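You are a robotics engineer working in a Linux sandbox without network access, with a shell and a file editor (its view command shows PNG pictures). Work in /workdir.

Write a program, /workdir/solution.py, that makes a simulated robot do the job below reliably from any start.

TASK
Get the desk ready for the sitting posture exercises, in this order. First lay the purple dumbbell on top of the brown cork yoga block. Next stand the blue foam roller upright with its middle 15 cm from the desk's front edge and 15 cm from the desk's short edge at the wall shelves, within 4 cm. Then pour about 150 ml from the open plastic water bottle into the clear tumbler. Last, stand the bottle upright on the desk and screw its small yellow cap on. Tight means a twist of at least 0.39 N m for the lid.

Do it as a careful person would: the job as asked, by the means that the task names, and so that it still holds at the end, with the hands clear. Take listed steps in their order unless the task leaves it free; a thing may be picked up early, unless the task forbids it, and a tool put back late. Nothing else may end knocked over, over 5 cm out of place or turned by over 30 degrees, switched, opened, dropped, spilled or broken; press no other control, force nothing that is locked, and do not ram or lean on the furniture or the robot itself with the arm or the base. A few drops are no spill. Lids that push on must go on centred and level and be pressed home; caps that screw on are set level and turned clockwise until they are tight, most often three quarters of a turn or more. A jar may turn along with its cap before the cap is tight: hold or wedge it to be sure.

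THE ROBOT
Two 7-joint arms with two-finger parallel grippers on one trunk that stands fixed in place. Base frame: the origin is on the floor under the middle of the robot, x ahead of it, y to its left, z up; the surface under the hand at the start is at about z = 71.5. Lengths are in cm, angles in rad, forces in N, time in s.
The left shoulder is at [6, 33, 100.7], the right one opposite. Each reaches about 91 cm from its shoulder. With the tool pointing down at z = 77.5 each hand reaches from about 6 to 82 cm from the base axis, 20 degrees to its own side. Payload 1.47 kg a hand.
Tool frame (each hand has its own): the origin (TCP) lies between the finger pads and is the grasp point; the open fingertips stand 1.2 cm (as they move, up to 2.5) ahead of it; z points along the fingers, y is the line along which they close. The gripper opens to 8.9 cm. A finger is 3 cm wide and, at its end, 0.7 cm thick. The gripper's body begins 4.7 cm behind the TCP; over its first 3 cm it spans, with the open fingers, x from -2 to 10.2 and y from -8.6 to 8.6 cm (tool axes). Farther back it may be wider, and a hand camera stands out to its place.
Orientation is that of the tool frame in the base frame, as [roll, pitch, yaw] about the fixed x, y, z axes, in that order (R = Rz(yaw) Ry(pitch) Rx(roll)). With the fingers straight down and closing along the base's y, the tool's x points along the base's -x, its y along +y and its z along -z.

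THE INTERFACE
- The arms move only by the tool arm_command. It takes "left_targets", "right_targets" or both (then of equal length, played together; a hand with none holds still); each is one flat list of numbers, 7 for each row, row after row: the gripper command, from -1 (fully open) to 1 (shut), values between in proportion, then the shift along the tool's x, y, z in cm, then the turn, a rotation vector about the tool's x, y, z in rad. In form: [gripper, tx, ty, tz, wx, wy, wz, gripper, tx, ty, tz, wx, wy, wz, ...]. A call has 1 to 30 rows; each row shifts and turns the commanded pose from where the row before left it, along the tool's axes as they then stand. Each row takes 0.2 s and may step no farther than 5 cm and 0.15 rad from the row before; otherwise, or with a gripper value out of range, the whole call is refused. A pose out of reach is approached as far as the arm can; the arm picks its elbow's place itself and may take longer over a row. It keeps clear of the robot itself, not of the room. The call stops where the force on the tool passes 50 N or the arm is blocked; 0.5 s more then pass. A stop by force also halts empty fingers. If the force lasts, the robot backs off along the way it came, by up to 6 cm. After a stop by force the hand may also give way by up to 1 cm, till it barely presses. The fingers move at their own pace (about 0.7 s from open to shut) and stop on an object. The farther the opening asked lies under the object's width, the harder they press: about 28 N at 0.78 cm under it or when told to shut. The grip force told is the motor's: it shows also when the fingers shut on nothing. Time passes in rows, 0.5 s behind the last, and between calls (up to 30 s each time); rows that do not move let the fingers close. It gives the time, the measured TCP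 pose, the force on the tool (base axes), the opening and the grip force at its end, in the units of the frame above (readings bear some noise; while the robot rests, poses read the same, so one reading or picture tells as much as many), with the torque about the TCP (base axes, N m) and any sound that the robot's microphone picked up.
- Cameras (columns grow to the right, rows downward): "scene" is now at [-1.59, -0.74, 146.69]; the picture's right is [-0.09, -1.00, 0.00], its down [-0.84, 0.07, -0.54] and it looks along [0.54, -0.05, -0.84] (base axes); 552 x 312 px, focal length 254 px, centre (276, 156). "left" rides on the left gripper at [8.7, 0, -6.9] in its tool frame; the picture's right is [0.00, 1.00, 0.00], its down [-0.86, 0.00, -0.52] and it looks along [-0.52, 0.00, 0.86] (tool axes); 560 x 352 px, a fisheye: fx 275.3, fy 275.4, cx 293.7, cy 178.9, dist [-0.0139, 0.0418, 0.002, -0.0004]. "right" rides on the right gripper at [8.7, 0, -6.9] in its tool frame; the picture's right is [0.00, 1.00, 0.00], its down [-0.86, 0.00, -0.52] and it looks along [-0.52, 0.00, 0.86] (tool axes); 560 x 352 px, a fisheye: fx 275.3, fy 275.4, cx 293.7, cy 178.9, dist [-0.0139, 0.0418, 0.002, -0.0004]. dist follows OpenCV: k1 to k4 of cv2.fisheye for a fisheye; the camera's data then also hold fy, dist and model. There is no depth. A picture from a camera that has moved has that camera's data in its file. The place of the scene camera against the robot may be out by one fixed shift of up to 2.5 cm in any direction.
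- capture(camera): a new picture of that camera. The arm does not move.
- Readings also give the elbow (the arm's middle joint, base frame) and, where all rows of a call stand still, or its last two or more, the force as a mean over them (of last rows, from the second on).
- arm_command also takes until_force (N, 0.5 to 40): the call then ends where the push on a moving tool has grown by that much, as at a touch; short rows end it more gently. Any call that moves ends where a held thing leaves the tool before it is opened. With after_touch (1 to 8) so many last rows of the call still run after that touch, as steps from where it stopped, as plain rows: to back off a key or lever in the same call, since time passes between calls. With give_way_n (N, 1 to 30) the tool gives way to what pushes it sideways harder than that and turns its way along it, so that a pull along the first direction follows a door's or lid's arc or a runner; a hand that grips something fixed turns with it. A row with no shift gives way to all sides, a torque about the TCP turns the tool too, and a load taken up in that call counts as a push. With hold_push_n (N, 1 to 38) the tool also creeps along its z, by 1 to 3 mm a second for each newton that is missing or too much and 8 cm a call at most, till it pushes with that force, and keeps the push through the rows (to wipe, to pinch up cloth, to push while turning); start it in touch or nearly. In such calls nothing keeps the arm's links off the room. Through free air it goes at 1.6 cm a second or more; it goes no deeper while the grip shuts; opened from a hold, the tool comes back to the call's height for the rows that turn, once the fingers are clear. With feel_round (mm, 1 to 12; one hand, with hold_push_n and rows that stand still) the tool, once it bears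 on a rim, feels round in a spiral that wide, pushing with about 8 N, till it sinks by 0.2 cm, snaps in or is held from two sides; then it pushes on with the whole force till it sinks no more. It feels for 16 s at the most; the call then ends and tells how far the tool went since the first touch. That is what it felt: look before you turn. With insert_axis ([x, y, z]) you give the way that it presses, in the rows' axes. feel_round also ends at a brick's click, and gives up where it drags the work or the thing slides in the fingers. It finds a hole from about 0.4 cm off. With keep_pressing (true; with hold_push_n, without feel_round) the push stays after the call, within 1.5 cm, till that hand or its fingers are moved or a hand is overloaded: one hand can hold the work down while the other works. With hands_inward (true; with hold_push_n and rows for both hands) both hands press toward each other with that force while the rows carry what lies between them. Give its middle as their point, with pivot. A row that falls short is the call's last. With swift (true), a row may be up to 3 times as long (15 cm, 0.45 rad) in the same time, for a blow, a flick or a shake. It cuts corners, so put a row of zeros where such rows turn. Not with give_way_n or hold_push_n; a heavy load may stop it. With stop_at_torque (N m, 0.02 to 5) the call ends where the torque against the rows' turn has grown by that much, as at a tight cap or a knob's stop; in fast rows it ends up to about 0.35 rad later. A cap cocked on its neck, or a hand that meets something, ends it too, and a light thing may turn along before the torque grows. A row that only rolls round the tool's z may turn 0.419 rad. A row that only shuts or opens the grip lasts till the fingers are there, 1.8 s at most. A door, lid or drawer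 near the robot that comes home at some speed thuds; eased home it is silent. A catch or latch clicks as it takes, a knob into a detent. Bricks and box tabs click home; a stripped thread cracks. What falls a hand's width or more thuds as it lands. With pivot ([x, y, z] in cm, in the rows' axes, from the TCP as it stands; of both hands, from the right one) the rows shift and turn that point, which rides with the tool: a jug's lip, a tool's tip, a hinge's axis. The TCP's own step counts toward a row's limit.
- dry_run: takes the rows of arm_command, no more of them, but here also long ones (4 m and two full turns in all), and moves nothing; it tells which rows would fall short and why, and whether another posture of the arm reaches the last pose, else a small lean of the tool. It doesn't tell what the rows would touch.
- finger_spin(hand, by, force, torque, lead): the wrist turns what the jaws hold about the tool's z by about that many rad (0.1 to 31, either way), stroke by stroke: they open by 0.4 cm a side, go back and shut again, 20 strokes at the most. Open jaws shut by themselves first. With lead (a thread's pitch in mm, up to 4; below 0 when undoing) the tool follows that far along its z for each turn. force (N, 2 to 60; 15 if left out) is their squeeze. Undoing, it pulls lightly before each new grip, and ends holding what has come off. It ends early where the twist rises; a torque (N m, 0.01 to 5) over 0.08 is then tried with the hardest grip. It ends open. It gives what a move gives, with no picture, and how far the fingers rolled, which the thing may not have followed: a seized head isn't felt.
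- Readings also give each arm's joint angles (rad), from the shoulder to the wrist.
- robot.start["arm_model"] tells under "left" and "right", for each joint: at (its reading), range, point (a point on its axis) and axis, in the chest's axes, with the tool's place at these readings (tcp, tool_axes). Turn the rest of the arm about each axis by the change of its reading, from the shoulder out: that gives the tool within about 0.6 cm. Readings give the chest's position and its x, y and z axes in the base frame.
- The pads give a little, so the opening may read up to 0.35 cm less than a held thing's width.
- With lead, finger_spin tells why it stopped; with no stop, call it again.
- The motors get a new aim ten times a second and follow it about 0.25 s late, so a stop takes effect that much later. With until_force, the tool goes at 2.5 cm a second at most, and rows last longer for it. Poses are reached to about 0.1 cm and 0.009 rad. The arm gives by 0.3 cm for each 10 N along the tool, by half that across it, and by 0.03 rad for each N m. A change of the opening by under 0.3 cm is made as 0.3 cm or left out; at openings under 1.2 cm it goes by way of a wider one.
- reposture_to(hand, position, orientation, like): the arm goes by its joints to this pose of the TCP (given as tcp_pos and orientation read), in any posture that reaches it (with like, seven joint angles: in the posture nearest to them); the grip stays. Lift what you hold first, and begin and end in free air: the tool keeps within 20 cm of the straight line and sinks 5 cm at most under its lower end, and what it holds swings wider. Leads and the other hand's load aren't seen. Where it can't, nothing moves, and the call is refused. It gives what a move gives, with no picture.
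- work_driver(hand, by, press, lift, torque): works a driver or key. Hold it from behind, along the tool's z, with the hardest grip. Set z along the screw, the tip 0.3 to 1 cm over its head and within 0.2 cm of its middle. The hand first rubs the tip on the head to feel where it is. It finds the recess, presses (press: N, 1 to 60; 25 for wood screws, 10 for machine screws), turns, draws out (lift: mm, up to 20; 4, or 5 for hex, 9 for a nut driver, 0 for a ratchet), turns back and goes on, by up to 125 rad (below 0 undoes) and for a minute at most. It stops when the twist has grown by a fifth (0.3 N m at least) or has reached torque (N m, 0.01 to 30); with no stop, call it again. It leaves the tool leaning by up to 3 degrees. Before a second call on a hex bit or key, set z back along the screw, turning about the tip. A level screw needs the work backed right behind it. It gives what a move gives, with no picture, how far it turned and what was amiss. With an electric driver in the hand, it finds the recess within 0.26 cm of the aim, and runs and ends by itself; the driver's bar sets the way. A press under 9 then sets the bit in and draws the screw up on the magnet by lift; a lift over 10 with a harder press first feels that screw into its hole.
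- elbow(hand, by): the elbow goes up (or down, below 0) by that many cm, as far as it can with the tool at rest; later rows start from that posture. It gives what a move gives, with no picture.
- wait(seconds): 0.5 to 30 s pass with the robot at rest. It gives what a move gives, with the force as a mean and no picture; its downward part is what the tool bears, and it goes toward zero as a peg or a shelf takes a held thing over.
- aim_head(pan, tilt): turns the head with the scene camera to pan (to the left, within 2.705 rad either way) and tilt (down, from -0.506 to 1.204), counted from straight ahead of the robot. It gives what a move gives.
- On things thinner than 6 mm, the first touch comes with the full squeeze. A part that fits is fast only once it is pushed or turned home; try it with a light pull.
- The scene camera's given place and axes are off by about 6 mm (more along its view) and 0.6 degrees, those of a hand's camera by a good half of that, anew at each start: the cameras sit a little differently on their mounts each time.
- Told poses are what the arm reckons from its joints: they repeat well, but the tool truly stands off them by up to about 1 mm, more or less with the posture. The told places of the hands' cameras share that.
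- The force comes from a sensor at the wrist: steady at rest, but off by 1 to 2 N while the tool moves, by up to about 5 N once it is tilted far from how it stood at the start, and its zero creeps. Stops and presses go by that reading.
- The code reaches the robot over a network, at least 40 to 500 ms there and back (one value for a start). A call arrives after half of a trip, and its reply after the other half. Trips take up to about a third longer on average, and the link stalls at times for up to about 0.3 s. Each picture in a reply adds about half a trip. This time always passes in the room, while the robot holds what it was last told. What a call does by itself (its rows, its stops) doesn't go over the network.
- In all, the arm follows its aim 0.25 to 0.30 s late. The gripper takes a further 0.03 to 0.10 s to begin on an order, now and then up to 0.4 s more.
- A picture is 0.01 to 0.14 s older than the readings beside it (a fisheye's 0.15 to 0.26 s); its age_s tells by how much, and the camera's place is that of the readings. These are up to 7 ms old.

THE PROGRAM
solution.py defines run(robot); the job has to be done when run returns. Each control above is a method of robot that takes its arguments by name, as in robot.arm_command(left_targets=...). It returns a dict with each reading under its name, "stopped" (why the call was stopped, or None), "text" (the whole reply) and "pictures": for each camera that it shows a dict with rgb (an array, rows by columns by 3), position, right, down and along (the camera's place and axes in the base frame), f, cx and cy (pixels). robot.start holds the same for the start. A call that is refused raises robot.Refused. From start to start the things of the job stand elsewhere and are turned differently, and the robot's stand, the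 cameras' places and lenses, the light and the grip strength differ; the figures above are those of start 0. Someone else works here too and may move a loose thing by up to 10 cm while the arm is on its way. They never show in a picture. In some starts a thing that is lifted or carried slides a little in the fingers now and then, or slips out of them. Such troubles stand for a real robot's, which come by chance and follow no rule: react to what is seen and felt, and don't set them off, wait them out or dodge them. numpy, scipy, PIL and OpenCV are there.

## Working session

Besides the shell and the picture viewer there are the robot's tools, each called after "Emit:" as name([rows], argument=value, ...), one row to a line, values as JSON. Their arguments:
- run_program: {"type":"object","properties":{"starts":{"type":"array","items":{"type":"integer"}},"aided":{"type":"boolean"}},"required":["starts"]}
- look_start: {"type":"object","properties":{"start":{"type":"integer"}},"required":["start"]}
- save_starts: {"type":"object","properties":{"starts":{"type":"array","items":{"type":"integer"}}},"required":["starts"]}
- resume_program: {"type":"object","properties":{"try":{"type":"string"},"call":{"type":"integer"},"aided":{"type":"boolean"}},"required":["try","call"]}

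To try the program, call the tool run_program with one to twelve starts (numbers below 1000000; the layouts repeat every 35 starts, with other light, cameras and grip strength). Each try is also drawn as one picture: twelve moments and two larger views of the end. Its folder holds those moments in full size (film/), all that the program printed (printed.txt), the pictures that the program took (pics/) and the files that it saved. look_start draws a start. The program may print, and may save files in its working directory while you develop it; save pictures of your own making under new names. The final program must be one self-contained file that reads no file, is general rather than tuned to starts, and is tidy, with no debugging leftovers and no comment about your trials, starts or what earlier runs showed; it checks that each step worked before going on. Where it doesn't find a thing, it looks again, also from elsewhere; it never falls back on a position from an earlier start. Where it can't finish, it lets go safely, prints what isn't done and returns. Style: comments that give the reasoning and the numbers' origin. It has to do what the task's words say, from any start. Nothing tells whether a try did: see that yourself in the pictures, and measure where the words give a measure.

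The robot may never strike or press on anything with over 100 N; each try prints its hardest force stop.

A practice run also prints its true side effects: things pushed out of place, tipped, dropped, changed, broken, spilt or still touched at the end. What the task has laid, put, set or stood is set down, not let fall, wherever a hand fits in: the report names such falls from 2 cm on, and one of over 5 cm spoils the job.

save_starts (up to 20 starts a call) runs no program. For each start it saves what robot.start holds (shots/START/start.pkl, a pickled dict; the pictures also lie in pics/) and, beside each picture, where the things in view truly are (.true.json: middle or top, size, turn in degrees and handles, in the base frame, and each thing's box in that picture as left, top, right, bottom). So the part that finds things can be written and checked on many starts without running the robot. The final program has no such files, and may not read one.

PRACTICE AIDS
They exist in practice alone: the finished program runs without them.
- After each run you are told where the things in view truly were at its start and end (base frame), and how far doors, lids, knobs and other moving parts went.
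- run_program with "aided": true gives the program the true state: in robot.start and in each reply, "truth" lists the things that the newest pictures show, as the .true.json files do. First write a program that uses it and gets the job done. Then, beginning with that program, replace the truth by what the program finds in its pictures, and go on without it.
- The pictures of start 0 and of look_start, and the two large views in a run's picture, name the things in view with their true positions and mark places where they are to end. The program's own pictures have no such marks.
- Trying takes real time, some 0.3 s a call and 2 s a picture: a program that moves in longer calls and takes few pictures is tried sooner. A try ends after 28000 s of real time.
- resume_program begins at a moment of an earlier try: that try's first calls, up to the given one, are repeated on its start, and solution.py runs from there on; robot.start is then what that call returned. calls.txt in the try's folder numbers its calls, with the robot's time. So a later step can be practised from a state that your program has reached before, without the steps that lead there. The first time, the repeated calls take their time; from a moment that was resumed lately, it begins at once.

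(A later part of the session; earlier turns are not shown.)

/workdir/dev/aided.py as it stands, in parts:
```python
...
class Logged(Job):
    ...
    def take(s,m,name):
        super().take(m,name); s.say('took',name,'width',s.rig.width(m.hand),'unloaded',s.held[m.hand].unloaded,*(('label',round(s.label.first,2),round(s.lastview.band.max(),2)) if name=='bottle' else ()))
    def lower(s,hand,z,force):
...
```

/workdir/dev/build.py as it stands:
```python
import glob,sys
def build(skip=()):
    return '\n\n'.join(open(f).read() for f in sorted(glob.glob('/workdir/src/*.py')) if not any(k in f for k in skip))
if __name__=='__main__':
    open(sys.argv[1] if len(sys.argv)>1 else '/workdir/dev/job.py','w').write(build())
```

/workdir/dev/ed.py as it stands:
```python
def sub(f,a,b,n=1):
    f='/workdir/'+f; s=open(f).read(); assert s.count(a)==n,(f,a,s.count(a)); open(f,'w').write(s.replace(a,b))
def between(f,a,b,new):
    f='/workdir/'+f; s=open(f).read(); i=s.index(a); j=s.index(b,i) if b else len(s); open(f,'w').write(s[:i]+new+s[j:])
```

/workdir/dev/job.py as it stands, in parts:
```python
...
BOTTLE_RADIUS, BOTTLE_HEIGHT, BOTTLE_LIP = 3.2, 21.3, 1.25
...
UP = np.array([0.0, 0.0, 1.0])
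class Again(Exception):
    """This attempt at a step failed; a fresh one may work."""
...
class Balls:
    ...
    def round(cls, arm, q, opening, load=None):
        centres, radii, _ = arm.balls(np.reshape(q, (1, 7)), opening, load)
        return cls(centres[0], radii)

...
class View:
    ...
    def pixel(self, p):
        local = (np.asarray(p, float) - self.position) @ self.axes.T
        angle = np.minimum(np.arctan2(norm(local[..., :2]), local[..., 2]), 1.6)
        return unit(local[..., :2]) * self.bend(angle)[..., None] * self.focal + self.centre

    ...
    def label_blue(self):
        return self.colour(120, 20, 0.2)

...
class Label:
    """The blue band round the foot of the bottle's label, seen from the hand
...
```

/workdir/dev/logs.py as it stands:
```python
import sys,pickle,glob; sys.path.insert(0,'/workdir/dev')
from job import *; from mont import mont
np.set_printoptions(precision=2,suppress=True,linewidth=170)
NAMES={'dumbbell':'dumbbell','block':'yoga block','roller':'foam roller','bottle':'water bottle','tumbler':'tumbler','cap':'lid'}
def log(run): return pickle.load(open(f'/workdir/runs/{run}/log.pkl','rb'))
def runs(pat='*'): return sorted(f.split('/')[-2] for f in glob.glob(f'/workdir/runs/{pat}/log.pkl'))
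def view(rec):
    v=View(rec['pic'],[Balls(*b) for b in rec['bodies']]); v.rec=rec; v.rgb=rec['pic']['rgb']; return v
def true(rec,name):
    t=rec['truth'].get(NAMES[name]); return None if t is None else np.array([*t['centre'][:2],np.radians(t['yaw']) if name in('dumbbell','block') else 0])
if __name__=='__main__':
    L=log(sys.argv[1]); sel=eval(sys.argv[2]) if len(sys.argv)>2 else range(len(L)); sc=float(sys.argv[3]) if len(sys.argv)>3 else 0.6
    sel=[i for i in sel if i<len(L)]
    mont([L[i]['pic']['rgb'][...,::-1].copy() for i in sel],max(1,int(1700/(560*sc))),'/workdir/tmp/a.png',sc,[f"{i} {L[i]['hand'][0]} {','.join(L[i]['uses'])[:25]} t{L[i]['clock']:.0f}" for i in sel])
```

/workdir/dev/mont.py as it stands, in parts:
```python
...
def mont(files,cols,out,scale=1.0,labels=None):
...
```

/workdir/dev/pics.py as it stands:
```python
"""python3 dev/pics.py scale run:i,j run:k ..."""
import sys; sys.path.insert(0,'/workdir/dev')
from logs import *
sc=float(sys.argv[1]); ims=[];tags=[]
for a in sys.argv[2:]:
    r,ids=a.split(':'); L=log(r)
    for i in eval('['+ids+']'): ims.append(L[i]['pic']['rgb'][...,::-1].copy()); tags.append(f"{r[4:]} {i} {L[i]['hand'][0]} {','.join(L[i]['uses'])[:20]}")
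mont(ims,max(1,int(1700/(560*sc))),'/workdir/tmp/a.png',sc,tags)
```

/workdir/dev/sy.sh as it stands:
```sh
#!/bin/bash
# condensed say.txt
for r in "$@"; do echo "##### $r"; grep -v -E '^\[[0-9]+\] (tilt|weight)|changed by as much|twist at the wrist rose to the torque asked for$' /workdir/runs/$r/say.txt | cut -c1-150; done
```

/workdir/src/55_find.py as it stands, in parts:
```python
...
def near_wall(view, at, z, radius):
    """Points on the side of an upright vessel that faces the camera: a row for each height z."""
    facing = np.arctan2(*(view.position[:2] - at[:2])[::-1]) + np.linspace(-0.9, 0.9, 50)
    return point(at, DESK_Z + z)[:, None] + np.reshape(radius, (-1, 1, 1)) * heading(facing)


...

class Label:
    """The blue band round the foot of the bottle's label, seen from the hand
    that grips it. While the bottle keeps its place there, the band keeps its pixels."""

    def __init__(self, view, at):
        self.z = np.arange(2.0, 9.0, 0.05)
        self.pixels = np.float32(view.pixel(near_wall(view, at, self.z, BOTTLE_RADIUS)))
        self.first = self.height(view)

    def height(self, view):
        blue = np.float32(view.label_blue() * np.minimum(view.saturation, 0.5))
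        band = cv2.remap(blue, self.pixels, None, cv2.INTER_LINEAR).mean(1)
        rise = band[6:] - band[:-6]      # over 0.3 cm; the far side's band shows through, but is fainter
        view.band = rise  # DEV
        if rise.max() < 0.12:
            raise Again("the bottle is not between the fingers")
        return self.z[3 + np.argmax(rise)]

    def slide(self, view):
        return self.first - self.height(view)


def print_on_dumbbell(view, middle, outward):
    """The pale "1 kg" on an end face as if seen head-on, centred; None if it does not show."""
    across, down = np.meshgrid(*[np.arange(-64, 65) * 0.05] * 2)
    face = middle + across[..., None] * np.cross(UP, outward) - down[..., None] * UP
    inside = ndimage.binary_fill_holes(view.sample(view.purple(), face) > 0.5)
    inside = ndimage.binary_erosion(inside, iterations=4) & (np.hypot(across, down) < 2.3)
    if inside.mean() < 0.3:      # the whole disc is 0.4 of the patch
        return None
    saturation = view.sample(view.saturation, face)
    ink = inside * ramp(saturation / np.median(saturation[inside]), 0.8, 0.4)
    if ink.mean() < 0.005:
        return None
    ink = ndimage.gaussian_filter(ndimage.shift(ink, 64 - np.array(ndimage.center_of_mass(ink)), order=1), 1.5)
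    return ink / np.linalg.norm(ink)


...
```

```bash
cd /workdir; dev/sy.sh 030_start5 030_start12 030_start15 030_start18 030_start19 030_start4 030_start13 030_start17; for r in runs/030*; do grep 'flow None' $r/say.txt; done
```

```text
##### 030_start5
[10] == lay_dumbbell
[18] faces rolled 0 true tilt 0 # 4 
[34] prepared LayDumbbell left cost 4.7 gap 2.2 [-0.12  0.34 -0.25  0.04 -0.07  4.71 -2.29  0.  ]
[49] took dumbbell width 2.88 unloaded 0.42
   [53] arm_command stopped in row 5 (left hand): the held thing left the tool; the commanded pose is now the 
PRINT lay_dumbbell: stopped in row 5 (left hand): the held thing left the tool; the commanded pose is now the measured one; trying again
[81] faces rolled 0 true tilt 20 # 13 
PRINT lay_dumbbell: no way for the arms past each other; trying again
[103] faces rolled 0 true tilt 20 # 18 
PRINT lay_dumbbell: no way for the arms past each other; trying again
[127] faces rolled 0 true tilt 20 # 23 
PRINT lay_dumbbell: no way for the arms past each other; trying again
[150] faces rolled 0 true tilt 20 # 28 
PRINT lay_dumbbell: no way for the arms past each other; trying again
PRINT Stopped: five attempts failed. Not done: the dumbbell is not on the block; the roller is not in its place; the water is not poured; the cap is n
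##### 030_start12
[11] saw cap [23.62 -4.5   0.  ] [0, 1, 2, 3]
[11] == lay_dumbbell
[20] faces rolled 0 true tilt 0 # 4 
[36] prepared LayDumbbell left cost 3.0 gap 2.2 [-0.15 -0.23 -0.3   0.13  0.04  1.61 -1.93  0.  ]
[51] took dumbbell width 2.88 unloaded -0.06
[66] lowered to -0.02
[72] == stand_roller
[85] prepared StandRoller left cost 1.5 gap 2.3 [-0.28 -0.25 -0.21 -0.42  0.02 -0.03 -0.01]
[96] took roller width 1.84 unloaded 0.03
PRINT stand_roller: the hand does not bear the roller; trying again
[138] prepared StandRoller left cost 0.7 gap 2.5 [ 1.8   0.15 -0.02  0.63  0.65  0.04  0.01]
[149] took roller width 2.0 unloaded 0.39
[160] lowered to 0.09
[166] == pour
[194] prepared Pour left cost 3.6 gap 2.0 [-1.61  0.47  0.34  1.37  0.64 -4.76]
[212] took bottle width 5.92 unloaded 0.2 label 6.25 0.18
[258] adapt StandBottle None [ 10.51   3.96   0.75 -10.23  -4.94]
[272] lowered to -0.02
[279] == screw_cap_on
[290] prepared HoldBottle left cost 4.0 gap 1.7 [-0.92  0.45]
[306] took bottle width 6.08 unloaded 0.41 label 6.15 0.17
[319] took cap width 3.12 unloaded -0.12
[330] lowered to 0.07
[330] seat lip z 0.72
[332] seat above z 1.32 cap-bottle [0. 0. 0.] z 94.1 in hand [-0.13 -0.    1.98] tilts 0 0
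[335] lowered to -0.03
[335] seat lowered z 0.04 cap-bottle [0. 0. 0.] z 92.8 in hand [-0.2 -0.   2. ] tilts 0 0
PRINT The job is done.
##### 030_start15
[10] == lay_dumbbell
[18] faces rolled 0 true tilt 0 # 4 
[27] prepared LayDumbbell left cost 2.8 gap 2.2 [-0.11 -0.25  0.14  0.66 -0.09  3.61 -2.93  0.  ]
[41] took dumbbell width 2.87 unloaded 0.35
[56] lowered to 0.13
[62] == stand_roller
[80] prepared StandRoller left cost 1.2 gap 2.5 [-0.28 -0.15 -0.06 -0.76 -0.06  0.04  0.03]
[90] took roller width 2.06 unloaded 0.01
[106] lowered to 0.09
[112] == pour
[153] prepared Pour left cost 6.5 gap 0.4 [-1.35  0.3   0.38  1.66 -0.37  2.89]
[154] adapt Pour None [-1.39  0.31  0.5   1.68 -0.17  1.12]
[157] adapt Pour near [-1.39  0.31  0.52  1.62  0.06 -0.81]
[170] took bottle width 6.05 unloaded 0.18 label 6.5 0.36
[172] slid 2.3 20
PRINT pour: the bottle has slid down in the fingers; trying again
[234] prepared Pour left cost 6.7 gap 0.5 [-1.56  0.31  0.61  1.63  1.66  1.76]
[236] adapt Pour None [-1.42  0.32  0.5   1.64 -0.24  2.67]
[238] adapt Pour near [-1.42  0.32  0.47  1.67  0.13  1.04]
[252] took bottle width 5.92 unloaded 0.13 label 6.6 0.38
[254] slid -0.05 32
[255] adapt Pour via [-1.42  0.32  0.48  1.64 -1.32 -0.69]
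[296] adapt StandBottle None [14.56 25.48  0.43  3.05 -4.27]
[311] lowered to -0.01
[316] == screw_cap_on
[329] prepared HoldBottle left cost 1.9 gap 2.0 [-0.9   0.47]
[344] took bottle width 6.09 unloaded 0.59 label 6.55 0.37
[364] took cap width 3.11 unloaded 0.01
[374] lowered to 0.06
[374] seat lip z 0.71
[376] seat above z 1.31 cap-bottle [0. 0. 0.] z 94.1 in hand [-0.25 -0.06  1.97] tilts 0 0
[378] lowered to -0.01
[378] seat lowered z 0.05 cap-bottle [-0.09 -0.04  0.  ] z 92.8 in hand [-0.26 -0.08  2.01] tilts 0 0
PRINT The job is done.
##### 030_start18
[10] == lay_dumbbell
[16] faces rolled 0 true tilt 0 # 4 
[37] prepared LayDumbbell left cost 8.7 gap 1.1 [-0.6  -0.32 -0.41  0.01  0.02 14.46  2.4   0.  ]
[41] MOVED dumbbell [55.22  1.27  1.63] [52.9  -4.9   1.62]
[41] WRONG dumbbell [6] [1.51 3.62 0.72]
[43] adapt LayDumbbell None [-0.7  -0.31 -0.34 -0.47 -0.   11.86 -2.15  0.23]
[46] MOVED dumbbell [54.41 -1.28  1.64] [52.3  -6.8   1.62]
[48] adapt LayDumbbell None [-0.66 -0.14 -0.2  -0.35  0.01 12.7   1.96  0.  ]
[61] took dumbbell width 2.83 unloaded -0.01
[77] lowered to 0.04
[83] == stand_roller
REFUSED reposture_to it found no way there; nothing moved
REFUSED reposture_to it found no way there; nothing moved
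REFUSED reposture_to it found no way there; nothing moved
REFUSED reposture_to it found no way there; nothing moved
PRINT stand_roller: no route for the right arm; trying again
[130] prepared StandRoller left cost 0.8 gap 2.5 [ 2.16  0.57 -0.13 -0.19 -0.14 -0.02 -0.01]
[140] took roller width 1.89 unloaded 0.27
[158] lowered to 0.23
[164] == pour
[193] prepared Pour left cost 4.8 gap 1.4 [-1.4   0.41  0.33  1.52 -3.13 -1.72]
[209] took bottle width 5.99 unloaded 0.25 label 5.95 0.21
[255] adapt StandBottle None [17.33 13.47  0.78 -0.52 -0.62]
[267] lowered to 0.08
[273] == screw_cap_on
[285] prepared HoldBottle left cost 2.1 gap 2.0 [-1.05  0.47]
[300] took bottle width 5.97 unloaded -0.11 label 5.95 0.3
[315] took cap width 3.13 unloaded 0.43
[326] lowered to 0.08
[326] seat lip z 0.73
[328] seat above z 1.34 cap-bottle [ 0.07 -0.07  0.  ] z 94.1 in hand [ 0.26 -0.04  2.  ] tilts 0 0
[330] lowered to -0.01
[330] seat lowered z 0.07 cap-bottle [0. 0. 0.] z 92.8 in hand [ 0.24 -0.    2.03] tilts 0 0
PRINT The job is done.
##### 030_start19
[12] == lay_dumbbell
[21] faces rolled 0 true tilt 0 # 4 
[34] prepared LayDumbbell left cost 6.1 gap 1.4 [ 0.02  0.21 -0.39  0.8   0.03  9.37 -6.23  3.08]
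[51] took dumbbell width 2.88 unloaded 0.56
[68] lowered to 2.22
[75] == stand_roller
[89] prepared StandRoller left cost 1.0 gap 2.5 [-1.56 -0.52 -0.24  0.26 -1.08 -0.02  0.01]
[102] took roller width 2.09 unloaded -0.09
PRINT stand_roller: the hand does not bear the roller; trying again
[142] prepared StandRoller left cost 0.8 gap 2.5 [ 1.54  0.1  -0.   -1.13  1.25  0.03 -0.01]
[155] took roller width 2.09 unloaded -0.3
[177] lowered to 0.12
[184] == pour
[215] prepared Pour left cost 7.5 gap 0.7 [-1.26  0.34 -0.15  1.28 -5.02  2.16]
[217] adapt Pour None [-1.25  0.35 -0.23  1.31 -3.82  0.56]
[220] adapt Pour near [-1.25  0.35 -0.4   1.47 -3.12 -0.79]
[236] took bottle width 6.08 unloaded -0.68 label 6.05 0.3
[249] slid 0.15 34
[303] adapt StandBottle None [16.52 -2.39  1.15  0.54  1.03]
[318] lowered to 0.25
[325] == screw_cap_on
[343] prepared HoldBottle left cost 2.0 gap 2.0 [-0.76  0.47]
[362] took bottle width 6.08 unloaded -1.03 label 6.1 0.31
[380] took cap width 3.12 unloaded 0.22
[392] lowered to -0.09
[392] seat lip z 0.56
[394] seat above z 1.14 cap-bottle [-0.14 -0.01 -0.  ] z 94.1 in hand [ 0.16 -0.03  1.8 ] tilts 1 0
[397] lowered to 0.6
[397] seat lowered z 0.51 cap-bottle [-0.14 -0.01 -0.  ] z 93.4 in hand [ 0.21 -0.05  1.87] tilts 1 0
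   [404] arm_command stopped in row 3 (right hand): it sank and bears again, or is held from two sides; the com
[404] seat felt z -0.11 cap-bottle [ 0.06  0.08 -0.  ] z 92.8 in hand [0.21 0.   1.85] tilts 1 0
PRINT The job is done.
##### 030_start4
[12] == lay_dumbbell
[22] faces rolled 0 true tilt 0 # 4 
[38] prepared LayDumbbell left cost 6.1 gap 1.2 [ 0.02  0.41  0.12  0.2  -0.04  8.39 -3.26  0.59]
[40] adapt LayDumbbell None [ 0.11  0.41  0.13  0.63 -0.05  8.4  -4.56  0.  ]
[44] adapt LayDumbbell near [ 0.11  0.41  0.13  0.31  0.    6.74 -3.93  0.  ]
[58] took dumbbell width 2.89 unloaded 0.0
[75] lowered to -0.03
[81] == stand_roller
[92] prepared StandRoller left cost 0.9 gap 2.5 [ 2.07  0.85  0.08  0.74  1.17 -0.   -0.  ]
[105] took roller width 2.05 unloaded -0.27
[127] lowered to 0.1
[134] == pour
[157] prepared Pour right cost 2.4 gap 2.1 [-1.32  0.47 -0.68  1.37 -0.38  0.89]
[176] took bottle width 6.05 unloaded -1.67 label 6.15 0.31
[230] adapt StandBottle None [  3.32 -14.    -0.04  -1.6    2.63]
[242] lowered to 0.05
[249] == screw_cap_on
[280] prepared HoldBottle left cost 9.3 gap 0.1 [-1.3   0.37]
[281] adapt HoldBottle None [-1.26  0.37]
[300] took bottle width 5.91 unloaded -0.86 label 7.1 0.15
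[315] took cap width 3.16 unloaded 0.31
[327] lowered to -0.01
[327] seat lip z 0.64
[329] seat above z 1.21 cap-bottle [ 0.09  0.05 -0.  ] z 94.0 in hand [-0.09 -0.02  1.97] tilts 0 0
[332] lowered to 0.01
[332] seat lowered z 0.00 cap-bottle [ 0.09  0.05 -0.  ] z 92.8 in hand [-0.05  0.    1.96] tilts 0 0
PRINT The job is done.
##### 030_start13
[9] == lay_dumbbell
[17] faces rolled 0 true tilt 0 # 4 
[35] prepared LayDumbbell left cost 3.7 gap 2.2 [  0.2   -0.06   0.09  -0.44  -0.07  10.18 -19.67   0.  ]
[49] took dumbbell width 2.85 unloaded 0.16
[67] lowered to 0.06
[74] == stand_roller
[85] prepared StandRoller left cost 0.9 gap 2.5 [ 0.62 -0.85  0.06 -0.01  0.62  0.05  0.  ]
[95] took roller width 1.93 unloaded 0.09
[112] lowered to 0.15
[118] == pour
[142] prepared Pour left cost 4.8 gap 1.2 [ 0.71  0.4  -0.34 -1.55  7.   -2.28]
[143] adapt Pour None [ 0.66  0.42 -0.29 -1.49  8.23 -1.92]
[160] took bottle width 6.05 unloaded 0.09 label 6.2 0.31
[212] adapt StandBottle None [7.19 2.72 0.04 0.34 1.01]
[221] lowered to 0.06
[227] == screw_cap_on
[243] prepared HoldBottle left cost 3.5 gap 1.7 [-1.03  0.44]
[260] took bottle width 6.0 unloaded 0.19 label 6.25 0.22
[275] took cap width 3.12 unloaded 0.4
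[285] lowered to -0.02
[285] seat lip z 0.63
[287] seat above z 1.25 cap-bottle [ 0.21 -0.07 -0.  ] z 94.1 in hand [ 0.02 -0.04  1.91] tilts 0 1
[289] lowered to 0.65
[289] seat lowered z 0.63 cap-bottle [ 0.28 -0.14 -0.  ] z 93.5 in hand [-0.02 -0.03  1.89] tilts 0 0
   [295] arm_command stopped in row 3 (right hand): it sank and bears again, or is held from two sides; the com
[295] seat felt z -0.01 cap-bottle [ 0.07 -0.07 -0.  ] z 92.8 in hand [-0.02  0.01  1.95] tilts 0 0
PRINT The job is done.
##### 030_start17
[10] == lay_dumbbell
[18] faces rolled 0 true tilt 0 # 4 
[31] prepared LayDumbbell left cost 2.1 gap 2.2 [ 0.04 -0.01  0.    2.61  0.02 13.99 -9.46  0.9 ]
[46] took dumbbell width 2.83 unloaded 0.37
[61] WRONG block [8] [-0.36  1.72  0.63]
[66] lowered to 0.03
[73] == stand_roller
[79] prepared StandRoller left cost 1.0 gap 2.5 [ 1.05 -0.91 -0.01 -0.93  0.36 -0.04  0.  ]
[90] took roller width 2.08 unloaded 0.12
[107] lowered to 0.04
[113] == pour
[135] prepared Pour left cost 4.4 gap 1.3 [ 0.98  0.4  -1.27 -1.54  3.9   1.61]
[152] took bottle width 6.04 unloaded 0.42 label 6.35 0.43
[205] adapt StandBottle None [3.73 5.13 0.14 0.05 0.13]
[214] lowered to 0.02
[220] == screw_cap_on
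[234] prepared HoldBottle left cost 2.9 gap 2.0 [-1.    0.47]
[251] took bottle width 6.01 unloaded 0.62 label 6.45 0.34
[265] took cap width 3.16 unloaded 0.26
[275] lowered to 0.11
[275] seat lip z 0.76
[277] seat above z 1.31 cap-bottle [ 0.02 -0.1   0.  ] z 94.1 in hand [-0.13 -0.03  1.97] tilts 0 1
[279] lowered to -0.04
[279] seat lowered z 0.07 cap-bottle [0. 0. 0.] z 92.8 in hand [-0.13 -0.    2.03] tilts 0 0
PRINT The job is done.
[253] tilt 88.7 ml 155 flow None level [5.02 0.05] # 58
[207] tilt 86.1 ml 140 flow None level [4.62 0.07] # 55
[291] tilt 90.7 ml 145 flow None level [4.78 0.07] # 66
[200] tilt 90.7 ml 140 flow None level [4.66 0.06] # 56
[250] tilt 89.2 ml 150 flow None level [4.9  0.06] # 62
[297] tilt 90.0 ml 155 flow None level [5.02 0.06] # 62
[224] tilt 86.9 ml 148 flow None level [4.86 0.06] # 45
```

View /workdir/runs/030_start5/film.png

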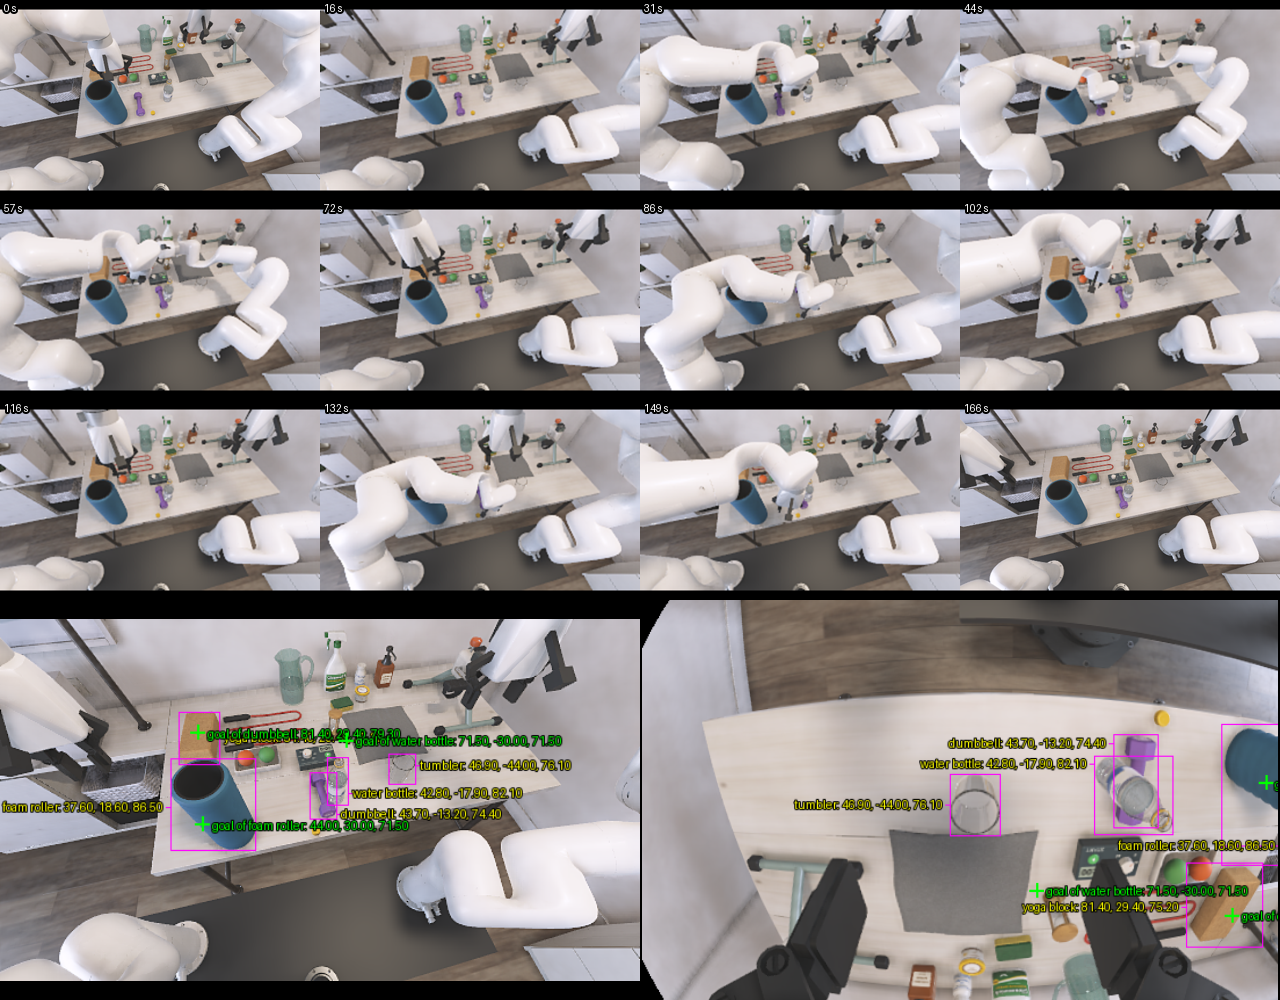

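```bash
cd /workdir; grep -E 'weight' runs/030_start19/say.txt | head -12; cd dev; python3 -c "
from logs import *
for r in ('030_start4','030_start12'):
    print(r,[(x['i'],x['hand'],x['uses']) for x in log(r) if x['tag']=='screw_cap_on'])
L=log('030_start19')
for x in L[6:11]: print(x['i'],x['truth']['dumbbell']['centre'],x['truth']['dumbbell']['tilt'],x['poses']['left'][0])
"; cd ..;  python3 dev/pics.py 1.0 030_start19:7,8,9 030_start4:49,50 030_start12:62
```

```text
[55] weight 10.11 width 2.88 
[60] weight 10.2 width 2.88 
[65] weight 10.16 width 2.88 
[105] weight -0.24 width 2.11 
[158] weight 6.0 width 2.09 
[161] weight 6.05 width 2.09 
[164] weight 6.19 width 2.09 
[167] weight 6.04 width 2.09 
[170] weight 6.16 width 2.09 
[173] weight 6.29 width 2.09 
[241] weight 3.78 width 6.08 
030_start4 [(50, 'left', ['bottle']), (51, 'left', ['bottle']), (52, 'left', ['bottle']), (53, 'left', []), (54, 'left', []), (55, 'right', ['cap']), (56, 'right', ['cap']), (57, 'right', ['cap']), (58, 'right', ['bottle']), (59, 'right', ['x above']), (60, 'right', ['x lowered']), (61, 'right', []), (62, 'left', []), (63, 'right', [])]
030_start12 [(65, 'left', ['bottle']), (66, 'left', ['bottle']), (67, 'left', ['bottle']), (68, 'left', []), (69, 'left', []), (70, 'right', ['cap']), (71, 'right', ['cap']), (72, 'right', ['cap']), (73, 'right', ['bottle']), (74, 'right', ['bottle']), (75, 'right', ['x above']), (76, 'right', ['x lowered']), (77, 'right', []), (78, 'left', []), (79, 'right', [])]
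6 [32.0, -2.0, 74.1] 0 [28.87 -3.86 80.78]
7 [32.0, -2.0, 74.1] 0 [31.43 -2.64 74.99]
8 [73.3, 29.0, 83.9] 11 [72.75 28.64 85.43]
9 [73.9, 29.1, 81.6] 0 [69.53 27.4  93.42]
10 [73.9, 29.1, 81.6] 0 [ 35.97   7.03 114.98]
```

View /workdir/tmp/a.png

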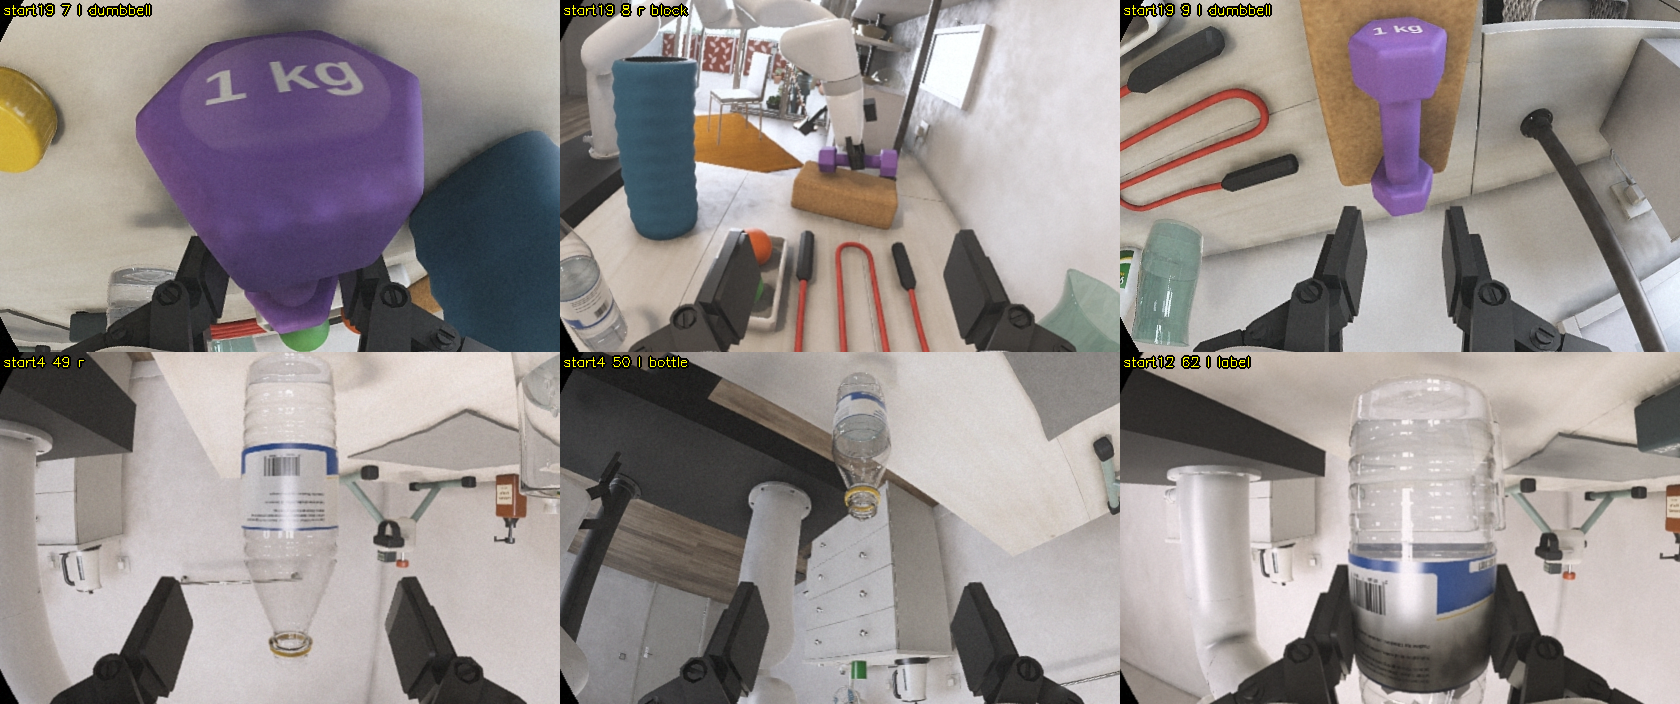

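```bash
cd /workdir/dev; cat > t14.py <<'E'
from logs import *
R=[]
for run in runs('030*')+runs('025*'):
    L=log(run)
    for rec in L:
        g=rec['held'].get(rec['hand'])
        if g and g.name=='bottle' and not rec['uses'] and g.unloaded is not None:
            v=view(rec)
            try: l=Label(v,rec['at']['bottle'])
            except Again: l=None
            R.append((v.band.max(),run,rec['i'],l and l.first,v))
R.sort(key=lambda r:r[0])
for r in R: print('%.2f'%r[0],*r[1:4])
mont([r[4].rgb[...,::-1].copy() for r in R[:6]],3,'/workdir/tmp/a.png',1,[f'{r[1]} {r[2]}' for r in R[:6]])
E
python3 t14.py
```

```text
0.15 030_start4 54 7.099999999999982
0.16 025_start2 40 7.049999999999982
0.17 030_start12 69 6.149999999999985
0.18 030_start12 27 6.249999999999985
0.18 025_start11 23 6.599999999999984
0.19 025_start9 20 6.099999999999985
0.21 030_start18 25 5.949999999999986
0.22 030_start13 63 6.249999999999985
0.25 025_start6 86 6.199999999999985
0.25 025_start10 54 6.249999999999985
0.26 025_start10 20 6.199999999999985
0.26 025_start9 71 6.199999999999985
0.26 025_start6 20 6.549999999999984
0.27 025_start2 82 6.549999999999984
0.30 030_start19 27 6.049999999999986
0.30 030_start18 72 5.949999999999986
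0.31 030_start4 19 6.149999999999985
0.31 030_start13 19 6.199999999999985
0.31 030_start19 72 6.099999999999985
0.32 025_start10 95 6.249999999999985
0.32 025_start1 78 6.299999999999985
0.34 025_start6 54 6.149999999999985
0.34 030_start17 64 6.449999999999984
0.36 030_start15 19 6.499999999999984
0.36 025_start1 25 6.199999999999985
0.36 025_start11 69 6.549999999999984
0.37 030_start15 78 6.549999999999984
0.38 030_start15 31 6.599999999999984
0.43 030_start17 19 6.3499999999999845
```

View /workdir/tmp/a.png

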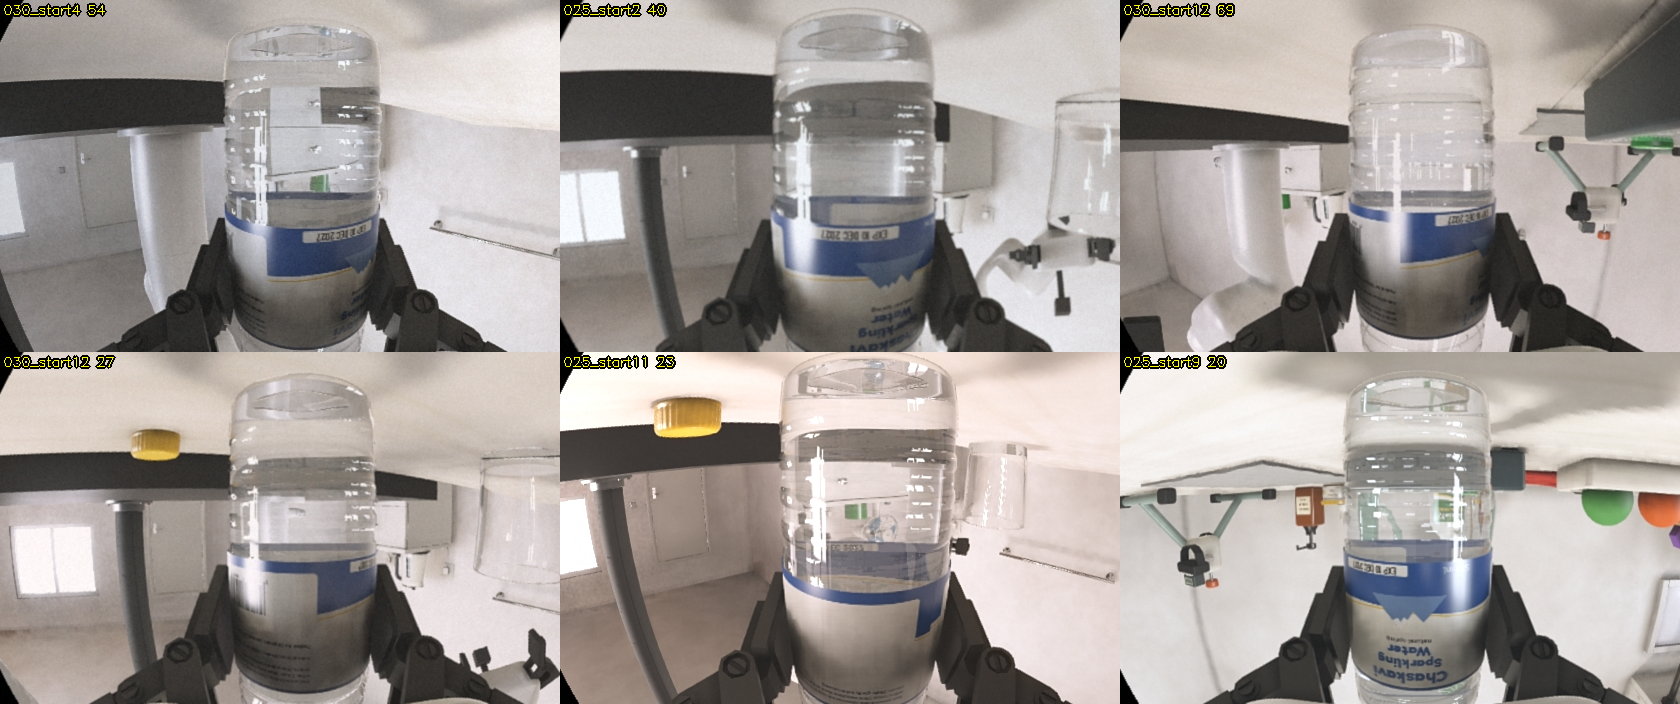

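```bash
cd /workdir; cat > tmp/e.py <<'E'
import sys; sys.path.insert(0,'/workdir/dev')
from ed import *
F='src/55_find.py'
between(F,'class Label:','def print_on_dumbbell','''class Label:
    """The blue band round the foot of the bottle's label, seen from the hand
    that grips it. While the bottle keeps its place there, the band keeps its pixels."""

    cell = 0.05

    def __init__(self, view, at):
        self.pixels = np.float32(view.pixel(near_wall(view, at, np.arange(2.0, 9.5, self.cell), BOTTLE_RADIUS)))
        self.first = self.edges(view)

    def edges(self, view):
        # Squared, the near side's band outweighs the far side's, which shows through the water.
        blue = np.float32(view.label_blue() * np.minimum(2 * view.saturation, 1) ** 2)
        band = cv2.remap(blue, self.pixels, None, cv2.INTER_LINEAR).mean(1)
        view.band = band  # DEV
        if band.max() < 0.15:
            raise Again("the bottle is not between the fingers")
        return ndimage.gaussian_filter1d(band, 2, order=1, mode="nearest")

    def slide(self, view):
        return self.cell * (np.argmax(np.correlate(self.first, self.edges(view), "full")) + 1 - len(self.first))


''')
sub('dev/aided.py',"round(s.label.first,2),round(s.lastview.band.max(),2)","round(s.lastview.band.max(),2)")
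E
python3 tmp/e.py; python3 dev/build.py; cd dev; cat > t14.py <<'E'
from logs import *
for run in runs('030*')+runs('025*')+runs('018*'):
    L=log(run); l=None; out=[]
    for rec in L:
        g=rec['held'].get(rec['hand'])
        if not(g and g.name=='bottle'): continue
        p,f=rec['poses'][rec['hand']]; t=rec['truth']['water bottle']['centre']
        if not rec['uses'] and g.unloaded is None:
            v=view(rec); Label(v,rec['at']['bottle']); pre=v.band.max()
        if not rec['uses'] and g.unloaded is not None:
            if out: print(run,*out); out=[]
            v=view(rec); l=Label(v,rec['at']['bottle']); ax=f.T@UP; z0=(t-p)@f@ax; out.append('max %.2f %.2f |'%(pre,v.band.max()))
        elif 'label' in rec['uses']:
            v=view(rec); s=l.slide(v); tr=z0-(t-p)@f@ax
            out.append('%.1f'%s+('(%.1f!)'%tr if abs(s-tr)>0.3 else '')+('[%.2f]'%v.band.max() if v.band.max()<0.3 else ''))
    print(run,*out)
E
python3 t14.py
```

```text
030_start12 max 0.29 0.26 | 0.0[0.27] 0.0[0.27] 0.0 0.0 0.0 0.0 0.0 0.0 0.0 0.0 0.0 0.0
030_start12 max 0.37 0.32 |
030_start13 max 0.65 0.55 | 0.0 0.0 0.0 0.0 0.0 0.0 0.0 0.0 0.0 0.0
030_start13 max 0.46 0.40 |
030_start15 max 0.67 0.67 | 2.3
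030_start15 max 0.69 0.66 | 0.0 0.0 0.0 0.0 0.0 0.0 0.0 0.0 0.0 0.0 0.0 0.0 0.0 0.0 0.0
030_start15 max 0.70 0.66 |
030_start17 max 0.81 0.80 | 0.0 0.0 0.0 0.0 0.0 0.0 0.0 0.0 0.0 0.0 0.0 0.0 0.0
030_start17 max 0.70 0.64 |
030_start18 max 0.64 0.55 | 0.0 0.0 0.0 0.0 0.0 0.0 0.0 0.0 0.0 0.0 0.0 0.0 0.0
030_start18 max 0.55 0.54 |
030_start19 max 0.63 0.52 | 0.0 0.1 0.1 0.1 0.1 0.1 0.1 0.1 0.1 0.1 0.1 0.1 0.1
030_start19 max 0.68 0.57 |
030_start4 max 0.57 0.52 | 0.0 0.0 0.0 0.0 0.0 0.0 0.0 0.0 0.0
030_start4 max 0.53 0.38 |
030_start5
025_start1 max 0.68 0.64 | 0.0 0.0 0.0 0.0 0.0 0.0 0.0 0.0 0.0 0.0 0.1 0.1 0.1 0.1 0.1 0.1 0.1 0.1 0.1
025_start1 max 0.65 0.55 |
025_start10 max 0.56 0.54 | 0.0 0.0 0.0 0.0 0.0 0.0 0.0 0.0
025_start10 max 0.42 0.39 | 0.0 0.0 0.0 0.0 0.0 0.0 0.0 0.0 0.0 0.0
025_start10 max 0.62 0.57 |
025_start11 max 0.59 0.38 | 0.0 0.0 0.0 0.0 0.0 0.0 0.1 0.1 0.1 0.1 0.1 0.1 0.1 0.1
025_start11 max 0.63 0.64 |
025_start2 max 0.45 0.38 | 0.0 0.0 0.0 0.0 0.0 0.0 0.0 0.0 0.0 0.0 0.0
025_start2 max 0.72 0.63 |
025_start4
025_start5
025_start6 max 0.41 0.38 | 0.0 0.0 0.0 0.0 0.0 0.0 0.0 0.0
025_start6 max 0.68 0.60 | 0.0 0.0 0.0 0.0 0.0 0.0 0.0 0.0
025_start6 max 0.49 0.48 |
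025_start9 max 0.78 0.73 | 0.0 0.0 0.0 0.0 0.0 0.0 0.0 0.0 0.0 0.0 0.0 0.0 0.0 0.0
025_start9 max 0.41 0.37 |
018_start0 max 0.35 0.33 | 0.0 0.0 0.0 0.0 0.0 0.0 0.0 0.0 0.1 0.1 0.1 0.1 0.1 0.1 0.1 0.1
018_start0 max 0.61 0.57 |
018_start31 max 0.65 0.62 | 0.0 0.0 0.0 0.0 0.0 0.0 0.0 0.0 0.0 0.0 0.0 0.0 0.0 0.1 0.1 0.1 0.1 0.1 0.1
018_start31 max 0.73 0.70 |
018_start7 max 0.46 0.43 | 0.0 0.0 0.0 0.0 0.0 0.0 0.0 0.0 0.1 0.1 0.1 0.1
018_start7 max 0.57 0.49 |
```

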